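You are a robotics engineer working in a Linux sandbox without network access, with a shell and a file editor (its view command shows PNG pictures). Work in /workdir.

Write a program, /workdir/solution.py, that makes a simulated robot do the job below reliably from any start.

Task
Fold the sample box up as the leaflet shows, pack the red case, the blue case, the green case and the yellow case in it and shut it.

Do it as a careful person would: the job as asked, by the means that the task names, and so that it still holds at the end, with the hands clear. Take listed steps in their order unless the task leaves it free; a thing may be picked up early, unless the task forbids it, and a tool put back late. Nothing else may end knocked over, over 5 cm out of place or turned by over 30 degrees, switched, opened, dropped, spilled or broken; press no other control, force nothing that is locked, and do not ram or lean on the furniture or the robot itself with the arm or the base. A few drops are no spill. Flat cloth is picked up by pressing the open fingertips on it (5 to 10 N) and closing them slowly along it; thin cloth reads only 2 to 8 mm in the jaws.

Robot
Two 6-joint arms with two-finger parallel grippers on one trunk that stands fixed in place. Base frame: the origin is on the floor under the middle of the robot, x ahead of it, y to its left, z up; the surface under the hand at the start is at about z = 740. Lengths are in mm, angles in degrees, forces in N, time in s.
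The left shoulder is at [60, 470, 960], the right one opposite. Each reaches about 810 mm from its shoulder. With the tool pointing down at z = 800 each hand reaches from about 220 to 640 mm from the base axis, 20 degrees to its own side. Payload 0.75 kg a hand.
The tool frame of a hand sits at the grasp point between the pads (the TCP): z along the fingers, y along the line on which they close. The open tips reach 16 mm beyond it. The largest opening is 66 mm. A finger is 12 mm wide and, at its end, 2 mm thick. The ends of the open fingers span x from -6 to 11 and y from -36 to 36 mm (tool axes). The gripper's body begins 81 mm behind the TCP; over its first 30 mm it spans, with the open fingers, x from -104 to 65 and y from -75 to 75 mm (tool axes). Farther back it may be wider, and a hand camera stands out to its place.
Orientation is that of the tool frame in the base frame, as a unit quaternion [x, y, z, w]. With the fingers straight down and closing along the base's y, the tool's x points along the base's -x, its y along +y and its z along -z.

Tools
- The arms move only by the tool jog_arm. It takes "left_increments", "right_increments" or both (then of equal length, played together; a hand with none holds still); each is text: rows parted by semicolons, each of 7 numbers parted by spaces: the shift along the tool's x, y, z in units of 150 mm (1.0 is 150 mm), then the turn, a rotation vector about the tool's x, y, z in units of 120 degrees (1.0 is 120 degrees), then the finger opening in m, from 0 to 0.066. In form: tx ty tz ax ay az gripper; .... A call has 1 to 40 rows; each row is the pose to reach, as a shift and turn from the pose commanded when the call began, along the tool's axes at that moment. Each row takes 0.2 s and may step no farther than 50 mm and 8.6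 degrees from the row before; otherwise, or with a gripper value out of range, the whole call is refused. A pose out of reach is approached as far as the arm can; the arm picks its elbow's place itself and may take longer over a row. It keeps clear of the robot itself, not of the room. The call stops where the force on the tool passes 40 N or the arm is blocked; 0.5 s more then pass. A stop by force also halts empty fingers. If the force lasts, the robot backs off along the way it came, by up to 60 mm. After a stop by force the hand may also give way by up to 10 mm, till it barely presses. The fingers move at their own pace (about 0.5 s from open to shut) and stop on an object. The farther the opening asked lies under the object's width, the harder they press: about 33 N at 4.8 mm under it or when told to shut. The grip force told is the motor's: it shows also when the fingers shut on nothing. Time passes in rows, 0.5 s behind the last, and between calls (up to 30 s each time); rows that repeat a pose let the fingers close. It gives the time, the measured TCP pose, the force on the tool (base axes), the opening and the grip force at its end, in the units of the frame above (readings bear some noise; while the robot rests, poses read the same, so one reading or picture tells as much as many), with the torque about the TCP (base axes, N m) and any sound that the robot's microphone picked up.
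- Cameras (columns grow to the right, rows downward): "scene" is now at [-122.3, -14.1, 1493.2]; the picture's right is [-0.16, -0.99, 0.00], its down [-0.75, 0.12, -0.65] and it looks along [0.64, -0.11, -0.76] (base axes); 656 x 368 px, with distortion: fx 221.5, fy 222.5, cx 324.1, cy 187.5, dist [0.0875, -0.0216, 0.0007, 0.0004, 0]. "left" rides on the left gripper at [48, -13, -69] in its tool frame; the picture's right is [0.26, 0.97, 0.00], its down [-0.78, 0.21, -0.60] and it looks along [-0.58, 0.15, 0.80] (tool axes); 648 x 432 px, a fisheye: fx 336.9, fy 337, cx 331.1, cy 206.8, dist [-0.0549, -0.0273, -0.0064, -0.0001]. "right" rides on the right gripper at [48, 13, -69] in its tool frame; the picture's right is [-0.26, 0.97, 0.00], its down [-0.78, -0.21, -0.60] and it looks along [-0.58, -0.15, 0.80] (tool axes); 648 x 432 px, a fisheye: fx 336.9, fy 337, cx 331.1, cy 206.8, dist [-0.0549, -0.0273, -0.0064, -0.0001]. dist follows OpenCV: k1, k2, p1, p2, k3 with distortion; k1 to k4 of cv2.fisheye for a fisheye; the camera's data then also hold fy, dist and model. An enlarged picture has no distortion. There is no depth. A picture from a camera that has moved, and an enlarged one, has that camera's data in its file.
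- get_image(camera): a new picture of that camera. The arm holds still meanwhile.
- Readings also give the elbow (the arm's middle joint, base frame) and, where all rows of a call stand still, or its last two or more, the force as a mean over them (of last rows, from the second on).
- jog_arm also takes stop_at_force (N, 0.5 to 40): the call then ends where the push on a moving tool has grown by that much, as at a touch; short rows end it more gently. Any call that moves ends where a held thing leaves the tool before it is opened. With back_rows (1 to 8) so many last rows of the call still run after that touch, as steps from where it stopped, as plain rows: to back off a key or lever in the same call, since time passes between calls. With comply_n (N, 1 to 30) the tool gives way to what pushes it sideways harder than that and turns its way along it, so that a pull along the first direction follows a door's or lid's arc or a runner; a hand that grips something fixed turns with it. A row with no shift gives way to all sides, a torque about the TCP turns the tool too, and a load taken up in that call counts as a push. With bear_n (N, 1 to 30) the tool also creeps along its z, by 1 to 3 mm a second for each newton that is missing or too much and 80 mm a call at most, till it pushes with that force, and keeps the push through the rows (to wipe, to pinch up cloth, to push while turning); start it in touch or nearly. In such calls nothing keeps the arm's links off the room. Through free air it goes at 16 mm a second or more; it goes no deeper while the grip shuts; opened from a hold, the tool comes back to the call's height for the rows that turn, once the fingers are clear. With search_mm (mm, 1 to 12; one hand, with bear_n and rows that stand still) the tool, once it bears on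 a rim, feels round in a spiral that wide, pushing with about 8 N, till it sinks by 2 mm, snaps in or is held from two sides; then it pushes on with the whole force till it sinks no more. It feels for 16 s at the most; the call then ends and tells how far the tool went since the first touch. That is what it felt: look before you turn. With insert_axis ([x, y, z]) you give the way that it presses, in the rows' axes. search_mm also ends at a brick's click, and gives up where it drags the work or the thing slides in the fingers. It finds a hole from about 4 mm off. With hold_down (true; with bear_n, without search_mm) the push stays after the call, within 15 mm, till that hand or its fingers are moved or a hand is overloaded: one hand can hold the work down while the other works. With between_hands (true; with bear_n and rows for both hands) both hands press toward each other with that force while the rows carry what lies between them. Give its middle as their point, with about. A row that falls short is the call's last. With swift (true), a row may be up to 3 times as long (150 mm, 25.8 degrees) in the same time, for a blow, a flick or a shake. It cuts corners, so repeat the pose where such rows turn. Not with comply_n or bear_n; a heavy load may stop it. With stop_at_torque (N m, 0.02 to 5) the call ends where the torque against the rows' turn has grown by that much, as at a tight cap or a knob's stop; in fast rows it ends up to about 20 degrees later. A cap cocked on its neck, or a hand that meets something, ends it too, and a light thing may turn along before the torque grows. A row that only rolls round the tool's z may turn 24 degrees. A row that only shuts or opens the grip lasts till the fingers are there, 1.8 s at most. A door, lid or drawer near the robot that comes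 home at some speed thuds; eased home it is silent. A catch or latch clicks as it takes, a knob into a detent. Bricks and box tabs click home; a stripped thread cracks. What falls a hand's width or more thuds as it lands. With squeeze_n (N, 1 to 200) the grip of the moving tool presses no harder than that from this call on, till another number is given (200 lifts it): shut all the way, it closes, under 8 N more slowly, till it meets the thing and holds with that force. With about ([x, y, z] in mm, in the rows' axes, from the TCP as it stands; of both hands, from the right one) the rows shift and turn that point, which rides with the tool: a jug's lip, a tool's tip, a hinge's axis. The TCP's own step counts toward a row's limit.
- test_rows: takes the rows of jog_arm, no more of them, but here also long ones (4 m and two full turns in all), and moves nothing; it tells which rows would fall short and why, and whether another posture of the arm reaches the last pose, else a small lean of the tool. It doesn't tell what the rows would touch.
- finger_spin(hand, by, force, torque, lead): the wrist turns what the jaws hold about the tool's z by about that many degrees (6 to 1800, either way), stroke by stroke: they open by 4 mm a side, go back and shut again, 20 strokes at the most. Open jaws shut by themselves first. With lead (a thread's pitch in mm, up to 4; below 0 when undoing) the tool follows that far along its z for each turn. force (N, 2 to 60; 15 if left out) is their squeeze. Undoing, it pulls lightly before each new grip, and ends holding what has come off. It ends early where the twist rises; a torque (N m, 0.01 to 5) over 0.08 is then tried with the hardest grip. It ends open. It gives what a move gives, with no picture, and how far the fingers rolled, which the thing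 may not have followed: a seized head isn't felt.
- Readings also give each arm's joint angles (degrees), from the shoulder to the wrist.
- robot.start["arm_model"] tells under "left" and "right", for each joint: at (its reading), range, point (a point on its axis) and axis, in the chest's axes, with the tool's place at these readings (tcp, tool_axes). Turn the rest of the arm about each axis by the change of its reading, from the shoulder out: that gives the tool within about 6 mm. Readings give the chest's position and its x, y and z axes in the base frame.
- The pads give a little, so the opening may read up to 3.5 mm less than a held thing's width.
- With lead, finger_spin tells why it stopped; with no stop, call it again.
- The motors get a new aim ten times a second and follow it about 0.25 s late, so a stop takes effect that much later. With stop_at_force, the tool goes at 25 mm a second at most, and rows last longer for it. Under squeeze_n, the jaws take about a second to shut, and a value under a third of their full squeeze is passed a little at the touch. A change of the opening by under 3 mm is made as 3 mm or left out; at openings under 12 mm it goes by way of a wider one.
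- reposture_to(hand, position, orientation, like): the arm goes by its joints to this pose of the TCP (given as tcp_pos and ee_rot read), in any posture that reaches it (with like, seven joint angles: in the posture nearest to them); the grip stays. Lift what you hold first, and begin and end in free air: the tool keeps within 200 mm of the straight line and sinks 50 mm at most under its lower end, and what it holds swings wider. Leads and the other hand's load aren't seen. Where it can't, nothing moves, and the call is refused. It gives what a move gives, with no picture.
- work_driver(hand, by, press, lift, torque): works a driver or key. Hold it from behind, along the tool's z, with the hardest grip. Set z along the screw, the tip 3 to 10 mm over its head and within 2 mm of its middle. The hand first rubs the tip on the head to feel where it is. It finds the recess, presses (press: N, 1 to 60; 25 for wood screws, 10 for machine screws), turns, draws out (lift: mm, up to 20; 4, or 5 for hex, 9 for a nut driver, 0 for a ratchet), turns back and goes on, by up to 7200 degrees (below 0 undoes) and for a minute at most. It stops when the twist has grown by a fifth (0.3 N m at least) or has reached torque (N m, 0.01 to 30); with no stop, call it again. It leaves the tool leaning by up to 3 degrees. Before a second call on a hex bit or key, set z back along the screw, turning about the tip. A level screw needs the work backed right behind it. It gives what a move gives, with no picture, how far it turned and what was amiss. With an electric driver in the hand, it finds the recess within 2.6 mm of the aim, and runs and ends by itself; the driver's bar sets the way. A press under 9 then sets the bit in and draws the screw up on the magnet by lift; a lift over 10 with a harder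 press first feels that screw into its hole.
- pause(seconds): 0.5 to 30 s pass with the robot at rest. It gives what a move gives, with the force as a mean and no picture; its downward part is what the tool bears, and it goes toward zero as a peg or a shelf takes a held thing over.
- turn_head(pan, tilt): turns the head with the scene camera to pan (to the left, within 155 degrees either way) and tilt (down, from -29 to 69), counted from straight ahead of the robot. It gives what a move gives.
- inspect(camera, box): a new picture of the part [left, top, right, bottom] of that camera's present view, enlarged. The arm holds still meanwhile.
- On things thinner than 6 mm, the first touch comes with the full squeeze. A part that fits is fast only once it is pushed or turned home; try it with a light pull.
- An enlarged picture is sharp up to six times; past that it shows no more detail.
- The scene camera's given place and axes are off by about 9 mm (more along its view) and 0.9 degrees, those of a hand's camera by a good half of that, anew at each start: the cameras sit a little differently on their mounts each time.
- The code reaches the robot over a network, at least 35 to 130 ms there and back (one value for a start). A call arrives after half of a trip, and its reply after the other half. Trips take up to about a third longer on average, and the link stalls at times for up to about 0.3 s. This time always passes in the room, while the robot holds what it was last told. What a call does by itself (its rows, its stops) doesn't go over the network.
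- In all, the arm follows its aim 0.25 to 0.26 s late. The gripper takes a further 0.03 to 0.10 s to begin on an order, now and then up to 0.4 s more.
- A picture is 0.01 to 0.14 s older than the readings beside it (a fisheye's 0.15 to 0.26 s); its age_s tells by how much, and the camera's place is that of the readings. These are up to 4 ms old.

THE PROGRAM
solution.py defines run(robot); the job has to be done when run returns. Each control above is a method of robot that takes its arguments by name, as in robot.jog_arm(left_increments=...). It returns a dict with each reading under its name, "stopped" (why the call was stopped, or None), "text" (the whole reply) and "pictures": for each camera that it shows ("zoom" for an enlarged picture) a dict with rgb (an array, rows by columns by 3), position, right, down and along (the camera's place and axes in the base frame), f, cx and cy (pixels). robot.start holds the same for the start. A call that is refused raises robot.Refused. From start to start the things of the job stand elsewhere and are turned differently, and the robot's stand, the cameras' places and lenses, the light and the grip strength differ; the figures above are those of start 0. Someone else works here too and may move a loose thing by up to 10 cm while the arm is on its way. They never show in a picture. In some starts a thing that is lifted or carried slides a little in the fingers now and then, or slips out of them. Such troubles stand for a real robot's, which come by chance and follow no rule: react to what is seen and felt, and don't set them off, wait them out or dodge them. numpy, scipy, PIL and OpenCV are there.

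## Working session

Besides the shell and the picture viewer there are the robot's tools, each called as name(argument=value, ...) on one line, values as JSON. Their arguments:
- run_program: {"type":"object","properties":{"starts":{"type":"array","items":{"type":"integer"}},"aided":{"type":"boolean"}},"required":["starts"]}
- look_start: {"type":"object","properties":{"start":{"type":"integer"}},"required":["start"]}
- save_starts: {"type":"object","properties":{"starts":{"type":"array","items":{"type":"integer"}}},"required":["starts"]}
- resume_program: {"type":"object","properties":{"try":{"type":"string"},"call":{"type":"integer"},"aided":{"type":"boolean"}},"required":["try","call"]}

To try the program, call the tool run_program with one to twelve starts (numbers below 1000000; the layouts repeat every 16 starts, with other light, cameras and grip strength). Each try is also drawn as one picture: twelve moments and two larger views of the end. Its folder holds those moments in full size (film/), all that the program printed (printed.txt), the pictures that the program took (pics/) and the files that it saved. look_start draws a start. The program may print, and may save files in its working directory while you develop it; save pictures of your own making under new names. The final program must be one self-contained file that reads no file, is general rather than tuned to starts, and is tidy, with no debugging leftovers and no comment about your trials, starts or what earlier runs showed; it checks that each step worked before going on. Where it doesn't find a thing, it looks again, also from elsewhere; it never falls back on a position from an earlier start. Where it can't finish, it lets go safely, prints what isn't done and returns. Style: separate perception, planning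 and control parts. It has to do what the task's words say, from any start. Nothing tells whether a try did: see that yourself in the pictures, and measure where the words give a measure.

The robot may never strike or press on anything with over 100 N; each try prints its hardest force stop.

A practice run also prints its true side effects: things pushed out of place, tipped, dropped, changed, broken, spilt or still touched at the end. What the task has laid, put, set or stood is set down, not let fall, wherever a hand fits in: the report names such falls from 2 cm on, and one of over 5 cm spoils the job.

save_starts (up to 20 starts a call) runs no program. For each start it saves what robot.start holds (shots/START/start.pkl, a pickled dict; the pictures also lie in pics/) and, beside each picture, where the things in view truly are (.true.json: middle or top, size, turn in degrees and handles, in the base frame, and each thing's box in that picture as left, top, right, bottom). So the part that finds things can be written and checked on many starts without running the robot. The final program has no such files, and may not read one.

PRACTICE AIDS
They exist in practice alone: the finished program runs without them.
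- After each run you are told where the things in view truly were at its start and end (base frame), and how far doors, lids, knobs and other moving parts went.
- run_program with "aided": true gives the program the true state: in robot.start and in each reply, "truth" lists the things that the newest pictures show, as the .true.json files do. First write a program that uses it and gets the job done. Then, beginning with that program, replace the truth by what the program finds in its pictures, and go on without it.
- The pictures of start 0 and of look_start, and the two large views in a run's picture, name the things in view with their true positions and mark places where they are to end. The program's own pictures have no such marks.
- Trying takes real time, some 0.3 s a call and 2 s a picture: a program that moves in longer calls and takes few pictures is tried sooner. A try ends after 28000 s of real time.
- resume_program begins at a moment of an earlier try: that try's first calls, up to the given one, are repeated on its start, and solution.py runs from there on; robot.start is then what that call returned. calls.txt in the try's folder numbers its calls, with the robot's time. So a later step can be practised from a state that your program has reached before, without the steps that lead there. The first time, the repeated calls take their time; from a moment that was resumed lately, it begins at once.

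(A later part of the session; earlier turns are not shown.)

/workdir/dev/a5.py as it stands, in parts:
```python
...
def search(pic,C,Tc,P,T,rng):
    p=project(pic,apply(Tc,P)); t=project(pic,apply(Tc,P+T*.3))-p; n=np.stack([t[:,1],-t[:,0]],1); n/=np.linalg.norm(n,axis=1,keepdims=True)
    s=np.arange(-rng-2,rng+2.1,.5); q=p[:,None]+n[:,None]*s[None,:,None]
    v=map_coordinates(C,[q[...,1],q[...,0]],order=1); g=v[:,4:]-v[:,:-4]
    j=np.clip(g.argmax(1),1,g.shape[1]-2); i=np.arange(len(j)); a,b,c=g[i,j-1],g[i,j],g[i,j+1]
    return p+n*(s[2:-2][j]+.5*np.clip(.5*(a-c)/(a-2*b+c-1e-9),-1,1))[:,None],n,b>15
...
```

```bash
cd /workdir; sed -n '/== red/,/== blue/p' runs/117_start58/out.txt | cut -c1-170; grep -B3 -A4 "gr!\|grip red" runs/117_start63/out.txt | cut -c1-170 | head -12; sed -n '/== blue/,/== green/p' runs/117_start61/out.txt | cut -c1-220; sed -n '/== side+/,/STOP/p' runs/117_start78/out.txt | cut -c1-170;  sed -n '/== side+/,/STOP/p' runs/117_start61/out.txt | cut -c1-170; grep -B4 -A1 STOP runs/117_start61/out.txt | tail -6 | cut -c1-170
```

```text
== red t 862.8
   grip red right 0.0 [-3.   0.2 -1.8]
sync 487 [353. -18.   5.] err [0.6 0.5 0.1]  
sync 491 [353. -18.   5.] err [0.6 0.5 0.1]  
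   grip red right 39.9 [ 0.6 -0.6  0.5]
   RESYNC right (np.float64(23.589100489157467), np.float64(2.511522080614854))
   RESYNC right (np.float64(27.395724251436707), np.float64(3.1205416622504685))
   put 39.9 [-0.9 -1.5 -1.9] [-0.8 -0.5  8.3]
sync 511 [353. -18.   5.] err [0.6 0.5 0.1]  
sync 515 [353. -18.   5.] err [0.6 0.5 0.1]  
CHECKPOINT red call 515
== blue t 920.3
   r tilt tip [11.7 -1.9 18.2] off [ 0.3 -1.9  1.8] F [ 5.7 -7.5 26.4] w 54.0 8.0  
   r leave tip [22.2  1.4 15.8] off [0.4 1.4 0.2] F [-1.2  1.9 -1.5] w 66.0 0.0  
sync 363 [378. -51.  11.] err [ 0.8 -0.2  0.3]  fe-:79/80 top:9/6 inner:3/7 front:-0/-0 side-:79/80 fe+:84/82 side+:82/81
   grip red right 0.0 [1.9 0.1 2.1]
sync 376 [378. -51.  11.] err [ 0.8 -0.2  0.3]  
   RESYNC left (np.float64(29.511871634436908), np.float64(2.7900236543856205))
   l reach tip [ 8.3 -0.5  7.9] off [-1.6 -0.5  0.6] F [-0.9  2.9  0.7] w 35.2 0.0  
   l pinch tip [-2.8 -1.1  6.6] off [-2.6 -1.1  0.1] F [ 2.2 -3.2  0.4] w 2.4 13.7  
--
CHECKPOINT front call 463
== red t 779.9
   RESYNC right (np.float64(25.41331638566291), np.float64(3.1149276741432543))
== blue t 817.6
   grip blue right 40.0 [1.1 1.3 1.7]
   STOP stopped in row 4 (right hand): the held thing left the tool; the commanded pose is now the measured one
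sync 504 [360.  -4.  -1.] err [ 0.9 -0.7  0.7]  
CHECKPOINT blue call 504
== green t 849.7
== side+ t 56.1
   RESYNC left (np.float64(25.062470900649608), np.float64(2.524299782578446))
   l touch tip [18.7  0.5 -1.8] off [-0.5  0.5 -3.3] F [0.8 0.3 7.8] w 65.8 0.1  
   l draw tip [11.5  0.8 -1.4] off [ 2.3  0.8 -2.9] F [ 4.8 -0.7  1.3] w 66.0 0.1  
   l draw tip [ 8.5  1.  -1. ] off [-0.7  1.  -2.5] F [ 4.5 -2.1  7.2] w 66.0 0.1  
   l press tip [12.4  1.  -2. ] off [ 0.2  1.  -3.4] F [-0.9  2.5 21.6] w 65.5 0.1  
   l lift tip [14.  -0.7  9.1] off [-0.1 -0.7 -0. ] F [ 3.5 -0.5 34.1] w 56.5 12.4  
   STOP stopped in row 6 (left hand): the force on the tool passed its limit at 43 N (the readings are from after the stop); the commanded pose is now the measured one
== side+ t 52.5
   RESYNC right (np.float64(25.310031871998678), np.float64(2.676136851023941))
   r press tip [ -1.5 -32.    1.4] off [-1.5 -2.  -1.4] F [-0.4 -1.5 12.4] w 0.0 16.7  
   l press tip [ -1.8 191.8   4.1] off [-1.8  1.8  1.3] F [-0.8  3.2 17.1] w 0.0 17.0  
   STOP stopped in row 8 (left hand): the force on the tool passed its limit at 40 N (the readings are from after the stop); the commanded pose is now the measured one
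   l draw tip [5.4 0.9 1.1] off [ 3.8  0.9 -0.4] F [ 9.3 -1.8 12.2] w 65.9 0.2  
   l draw tip [4.7 0.9 1.4] off [ 3.1  0.9 -0.1] F [10.5 -1.2 12.1] w 65.9 0.5  
   l draw tip [1.  0.3 1.3] off [-0.6  0.3 -0.2] F [ 9.2 -1.7 12.7] w 65.9 0.1  
   l press tip [ 3.3 -0.3  1.7] off [-1.3 -0.3  0.2] F [-2.1  3.  25. ] w 65.3 0.1  
   STOP stopped in row 12 (left hand): the force on the tool passed its limit at 40 N (the readings are from after the stop); the commanded pose is now the measured one
sync 642 [393.  -6.  -6.] err [ 1.4 -0.8  0.7]  inner:79/90 top:100/89 wing-:9/7
```

View /workdir/runs/117_start61/film.png

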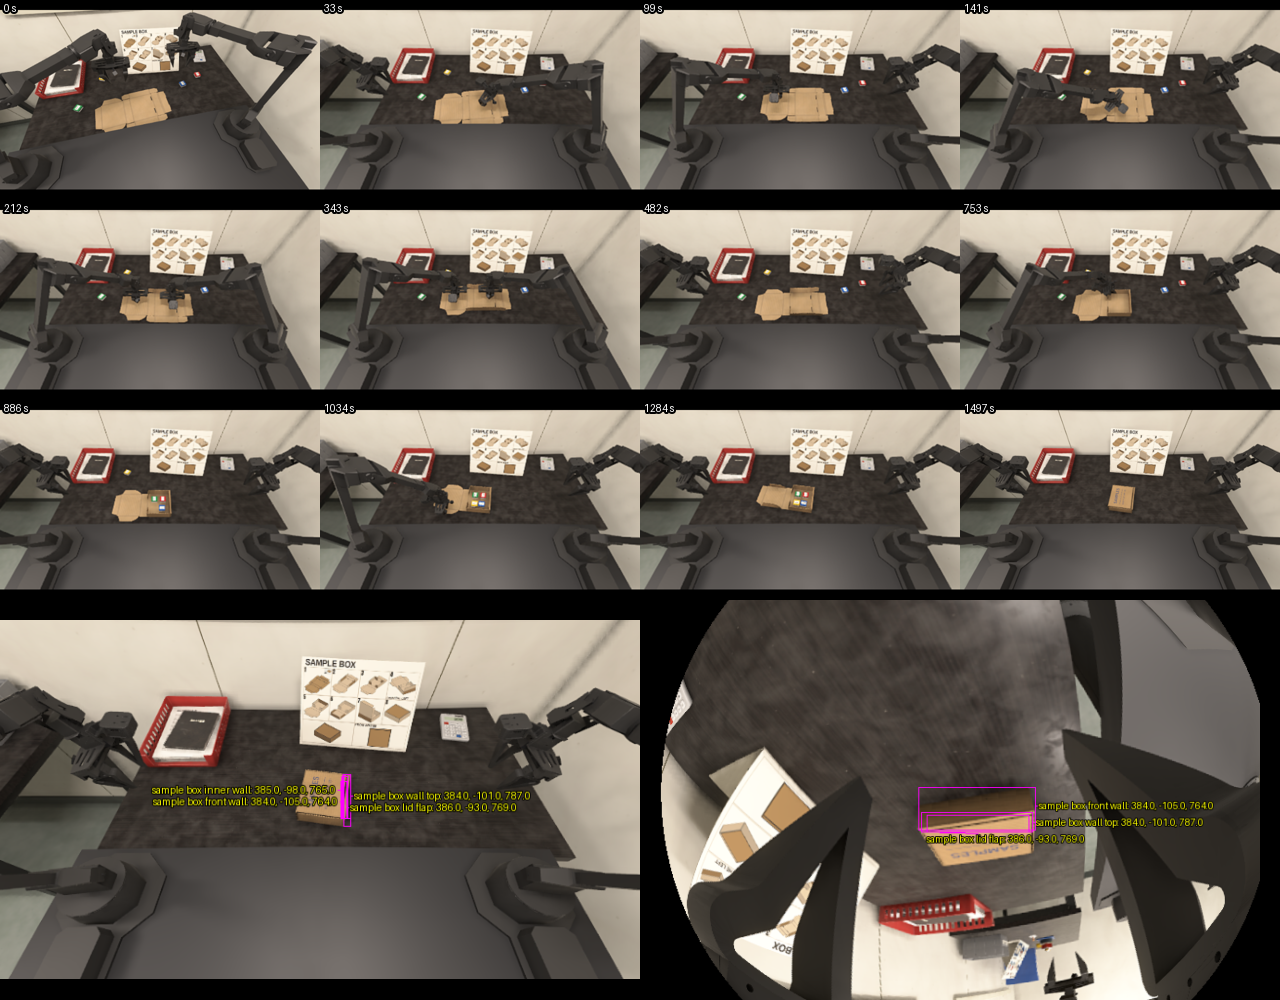

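```bash
cd /workdir; ls runs/089_start14/pics | tail -12; ls runs/117_start61/pics | wc -l; grep -n "" runs/117_start61/calls.txt | sed -n '484,506p'; ls runs/117_start61/pics | head -5; cat src/boxmodel.py | sed -n 1,113p
```

```text
494_zoom.json
494_zoom.png
496_right.json
496_right.png
511_zoom.json
511_zoom.png
512_zoom.json
512_zoom.png
513_zoom.json
513_zoom.png
514_zoom.json
514_zoom.png
712
484:484 825.4 s jog_arm
485:485 825.5 s get_image
486:486 826.5 s jog_arm
487:487 827.2 s jog_arm
488:488 828.0 s jog_arm
489:489 829.4 s jog_arm
490:490 831.5 s jog_arm
491:491 836.1 s jog_arm
492:492 837.5 s jog_arm
493:493 838.3 s jog_arm
494:494 839.1 s jog_arm
495:495 840.6 s jog_arm
496:496 841.4 s reposture_to
497:497 842.2 s reposture_to
498:498 844.8 s jog_arm
499:499 846.0 s jog_arm
500:500 849.7 s jog_arm
501:501 849.9 s inspect
502:502 850.0 s inspect
503:503 850.1 s inspect
504:504 851.2 s inspect
505:505 858.0 s jog_arm
506:506 858.1 s get_image
000_left.json
000_left.png
000_right.json
000_right.png
000_scene.json
from armmodel import *

# ======================================================================================
# Model of the box. Box frame: origin under the middle of the floor, u across the blank,
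# v along it toward the lid, z up. "+" and "-" name the parts at positive and negative u.
# ======================================================================================

CARD = 2.8                      # thickness
SIDE_U, WALL_V, WALL_H = 91.5, 76.6, 45.1
EAR_V, WING_U = 73.3, 87.0
TOP_V, INNER_V, INNER_END_V = -121.6, -128.3, -170.4
INNER_H = INNER_V - INNER_END_V
LID_V, FLAP_V, FLAP_END_V = 121.6, 264.7, 300.7
SLOTS = [[(s * 33, -67.5), (s * 69, -67.5), (s * 69, -72), (s * 33, -72)] for s in (1, -1)]


def mirrored(half):
    return half + [(-u, v) for u, v in reversed(half)]


def make_panels():
    """name: (parent, a point of the hinge, its axis, outline), all as in the flat blank."""
    panels = {
        "floor": (None, (0, 0), (1, 0), mirrored([(SIDE_U, -WALL_V), (SIDE_U, WALL_V)])),
        "front": ("floor", (0, -WALL_V), (-1, 0), mirrored([(93, TOP_V), (93, -80), (SIDE_U, -WALL_V)])),
        "top": ("front", (0, TOP_V), (-1, 0), mirrored([(88.5, INNER_V), (88.5, TOP_V)])),
        "inner": ("top", (0, INNER_V), (-1, 0), mirrored(
            [(33, INNER_END_V), (35, -173.4), (66, -173.4), (68, INNER_END_V), (86, INNER_END_V), (88.5, INNER_V)])),
        "back": ("floor", (0, WALL_V), (1, 0), mirrored([(92.5, WALL_V), (92.5, LID_V)])),
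        "lid": ("back", (0, LID_V), (1, 0), mirrored([(88.5, LID_V), (88.5, FLAP_V)])),
        "flap": ("lid", (0, FLAP_V), (1, 0), mirrored([(83, FLAP_V), (71, FLAP_END_V)])),
    }
    for s, tag in ((1, "+"), (-1, "-")):
        def sided(points):
            return [(s * u, v) for u, v in points[::s]]
        panels["side" + tag] = ("floor", (s * SIDE_U, 0), (0, -s), sided(
            [(SIDE_U, -EAR_V), (136.6, -EAR_V), (136.6, EAR_V), (SIDE_U, EAR_V)]))
        panels["front ear" + tag] = ("side" + tag, (0, -EAR_V), (-1, 0), sided(
            [(95.3, -EAR_V), (95.3, -131), (125, -131), (134.5, -112), (134.5, -EAR_V)]))
        panels["back ear" + tag] = ("side" + tag, (0, EAR_V), (1, 0), sided(
            [(134.5, EAR_V), (134.5, 106), (125, 125), (95.3, 125), (95.3, EAR_V)]))
        panels["wing" + tag] = ("lid", (s * WING_U, 0), (0, -s), sided(
            [(88.5, 128), (96, 129.5), (103, 134), (110, 142), (118, 154), (124.5, 167), (124.5, 242), (88.5, 256.5)]))
    return {name: (parent, vec(*at, CARD / 2), vec(*axis, 0), np.array(outline, float))
            for name, (parent, at, axis, outline) in panels.items()}


PANELS = make_panels()
HINGES = [name for name in PANELS if name != "floor"]


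def panel_poses(angles):
    """For each panel, the pose that takes its points of the flat blank to their folded places."""
    poses = {"floor": np.eye(4)}
    for name in HINGES:
        parent, at, axis, _ = PANELS[name]
        R = turn(axis * angles.get(name, 0.0))
        poses[name] = poses[parent] @ pose(at - R @ at, R)
    return poses


def inside_polygon(outline, points):
    """Which of the points (.., 2) lie within the outline."""
    x, y = points[..., 0], points[..., 1]
    inside = np.zeros(x.shape, bool)
    for (ax, ay), (bx, by) in zip(outline, np.roll(outline, -1, 0)):
        if ay != by:
            inside ^= ((ay > y) != (by > y)) & (x < ax + (y - ay) * (bx - ax) / (by - ay))
    return inside


def make_rim(step=4.0):
    """Points along the cut edges: their panel's number, place, outward normal, and their edge's number."""
    rim = []
    edge = 0
    for number, (name, (_, _, _, outline)) in enumerate(PANELS.items()):
        for loop in [outline] + ([np.array(s, float) for s in SLOTS] if name == "floor" else []):
            for a, b in zip(loop, np.roll(loop, -1, 0)):
                length = np.linalg.norm(b - a)
                if length < 6:
                    continue
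                edge += 1
                t = (b - a) / length
                n = vec(t[1], -t[0])
                if inside_polygon(loop, (a + b) / 2 + 0.3 * n) == (loop is outline):
                    n = -n
                for d in np.linspace(2, length - 2, max(2, int(length / step))):
                    p = a + d * t
                    joined = loop is outline and any(inside_polygon(o[3], p + 1.8 * n) for o in PANELS.values())
                    rim.append((number, *p, *n, edge, joined))
    rim = np.array(rim)
    return rim[:, 0].astype(int), rim[:, 1:3], rim[:, 3:5], rim[:, 5].astype(int), rim[:, 6] > 0


RIM_PANEL, RIM_AT, RIM_NORMAL, RIM_EDGE, RIM_IS_CREASE = make_rim()


def fold_points(poses, panel, points):
    stack = np.array([poses[name] for name in PANELS])[panel]
    return np.einsum("nij,nj->ni", stack[:, :3, :3], points) + stack[:, :3, 3]


def rim_points(angles):
    """Points on the edges of all panels, in the box frame."""
    return fold_points(panel_poses(angles), RIM_PANEL, np.c_[RIM_AT, np.full(len(RIM_AT), CARD / 2)])


def distance_to_block(points, low, high):
    return np.linalg.norm(np.maximum(np.maximum(low - points, points - high), 0), axis=-1)


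CASE_WIDTH, CASE_HEIGHT = 41.0, 18.0
CASE_SPOTS = {"red": (38, -25), "blue": (-38, -25), "green": (38, 28), "yellow": (-38, 28)}
```

```bash
cd /workdir; ls runs/089_start14/pics/*.png | tail -14 | tr '\n' ' '; python3 - <<'E'
import cv2,numpy as np,glob
def L(p,s=(640,420)): return cv2.resize(cv2.imread(p),s,interpolation=cv2.INTER_AREA)
P=sorted(glob.glob('/workdir/runs/089_start14/pics/*.png'))
a=[P[-5],P[-1],P[-3],'/workdir/runs/117_start61/pics/485_right.png','/workdir/runs/117_start61/pics/501_zoom.png','/workdir/runs/117_start61/pics/503_zoom.png']
print(a,[cv2.imread(p).shape for p in a])
ims=[L(p) for p in a]
cv2.imwrite('/workdir/s.png',np.vstack([np.hstack(ims[:3]),np.hstack(ims[3:])]))
E
```

```text
runs/089_start14/pics/478_zoom.png runs/089_start14/pics/479_zoom.png runs/089_start14/pics/488_zoom.png runs/089_start14/pics/489_zoom.png runs/089_start14/pics/490_zoom.png runs/089_start14/pics/491_zoom.png runs/089_start14/pics/492_zoom.png runs/089_start14/pics/493_zoom.png runs/089_start14/pics/494_zoom.png runs/089_start14/pics/496_right.png runs/089_start14/pics/511_zoom.png runs/089_start14/pics/512_zoom.png runs/089_start14/pics/513_zoom.png runs/089_start14/pics/514_zoom.png [ WARN:0@0.045] global loadsave.cpp:275 findDecoder imread_('/workdir/runs/117_start61/pics/485_right.png'): can't open/read file: check file path/integrity
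Traceback (most recent call last):
  File "<stdin>", line 5, in <module>
AttributeError: 'NoneType' object has no attribute 'shape'
```

View /workdir/s.png

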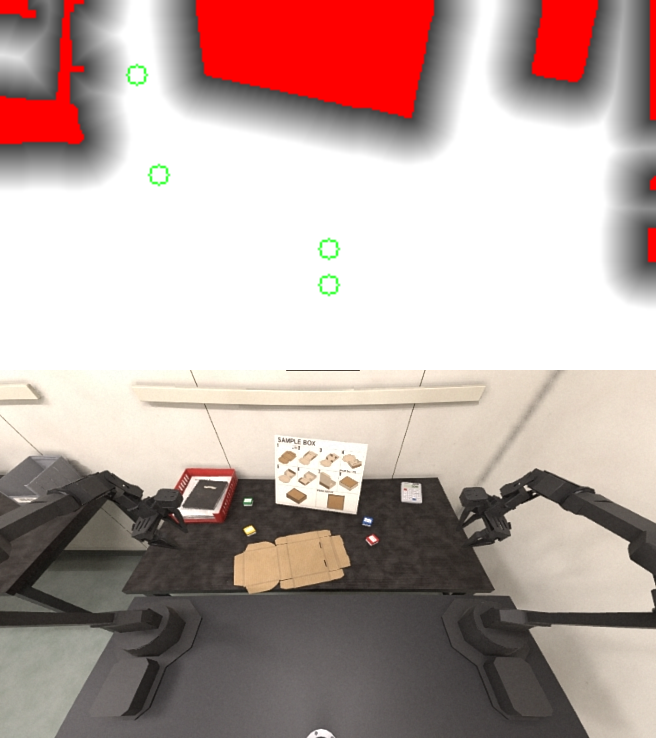

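```bash
cd /workdir; ls runs/117_start61/pics/*.png | grep -E '/(48[0-9]|49[0-9]|50[0-9]|51[0-9])_' | tr '\n' ' '; python3 - <<'E'
import cv2,numpy as np,glob,re
def L(p,s=(640,420)): return cv2.resize(cv2.imread(p),s,interpolation=cv2.INTER_AREA)
P=sorted(glob.glob('/workdir/runs/089_start14/pics/*.png'))
Q=[p for p in sorted(glob.glob('/workdir/runs/117_start61/pics/*.png')) if 480<int(re.search(r'/(\d+)_[a-z]+.png',p).group(1))<520]
r=[i for i,p in enumerate(Q) if 'right' in p][0]
a=[P[-5],P[-1],P[-2],Q[r],Q[r+1],Q[r+3]]
print(a,[cv2.imread(p).shape for p in a])
ims=[L(p) for p in a]
cv2.imwrite('/workdir/s.png',np.vstack([np.hstack(ims[:3]),np.hstack(ims[3:])]))
E
```

```text
runs/117_start61/pics/480_zoom.png runs/117_start61/pics/481_zoom.png runs/117_start61/pics/482_zoom.png runs/117_start61/pics/483_zoom.png runs/117_start61/pics/484_zoom.png runs/117_start61/pics/485_zoom.png runs/117_start61/pics/486_zoom.png runs/117_start61/pics/487_zoom.png runs/117_start61/pics/489_zoom.png runs/117_start61/pics/490_zoom.png runs/117_start61/pics/500_zoom.png runs/117_start61/pics/501_zoom.png runs/117_start61/pics/502_zoom.png runs/117_start61/pics/503_zoom.png runs/117_start61/pics/504_zoom.png runs/117_start61/pics/505_zoom.png runs/117_start61/pics/506_zoom.png runs/117_start61/pics/507_zoom.png runs/117_start61/pics/509_right.png Traceback (most recent call last):
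  File "<stdin>", line 6, in <module>
IndexError: list index out of range
```

View /workdir/s.png

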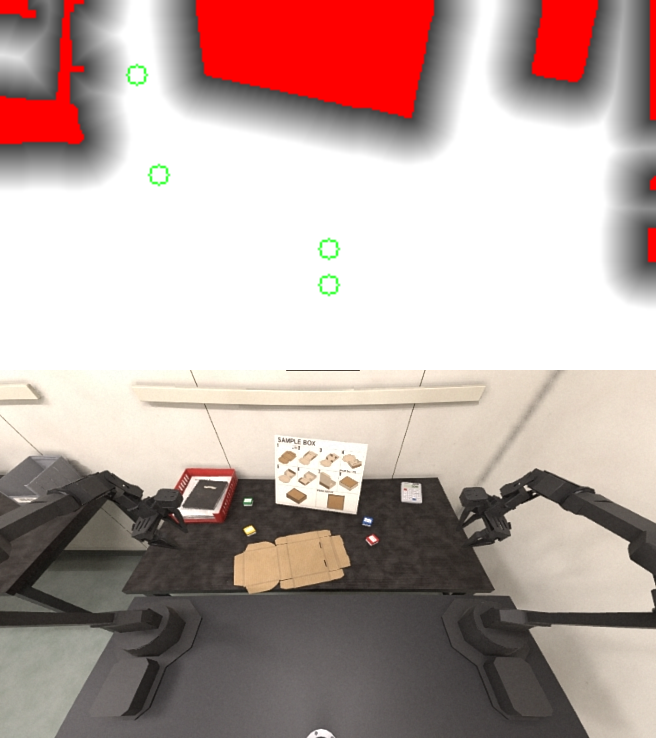

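```bash
cd /workdir; python3 - <<'E'
import cv2,numpy as np,glob,re
def L(p,s=(640,420)): return cv2.resize(cv2.imread(p),s,interpolation=cv2.INTER_AREA)
P=sorted(glob.glob('/workdir/runs/089_start14/pics/*.png'))
Q=sorted(glob.glob('/workdir/runs/117_start61/pics/5*.png'))
r=[i for i,p in enumerate(Q) if 'right' in p][0:2]
r=r[-1]
a=[P[-5],P[-1],P[-2],Q[r],Q[r+1],Q[r+3]]
print(a,[cv2.imread(p).shape for p in a])
ims=[L(p) for p in a]
cv2.imwrite('/workdir/m1.png',np.vstack([np.hstack(ims[:3]),np.hstack(ims[3:])]))
E
```

```text
['/workdir/runs/089_start14/pics/496_right.png', '/workdir/runs/089_start14/pics/514_zoom.png', '/workdir/runs/089_start14/pics/513_zoom.png', '/workdir/runs/117_start61/pics/533_right.png', '/workdir/runs/117_start61/pics/550_zoom.png', '/workdir/runs/117_start61/pics/552_zoom.png'] [(432, 648, 3), (373, 656, 3), (648, 648, 3), (432, 648, 3), (373, 656, 3), (648, 648, 3)]
```

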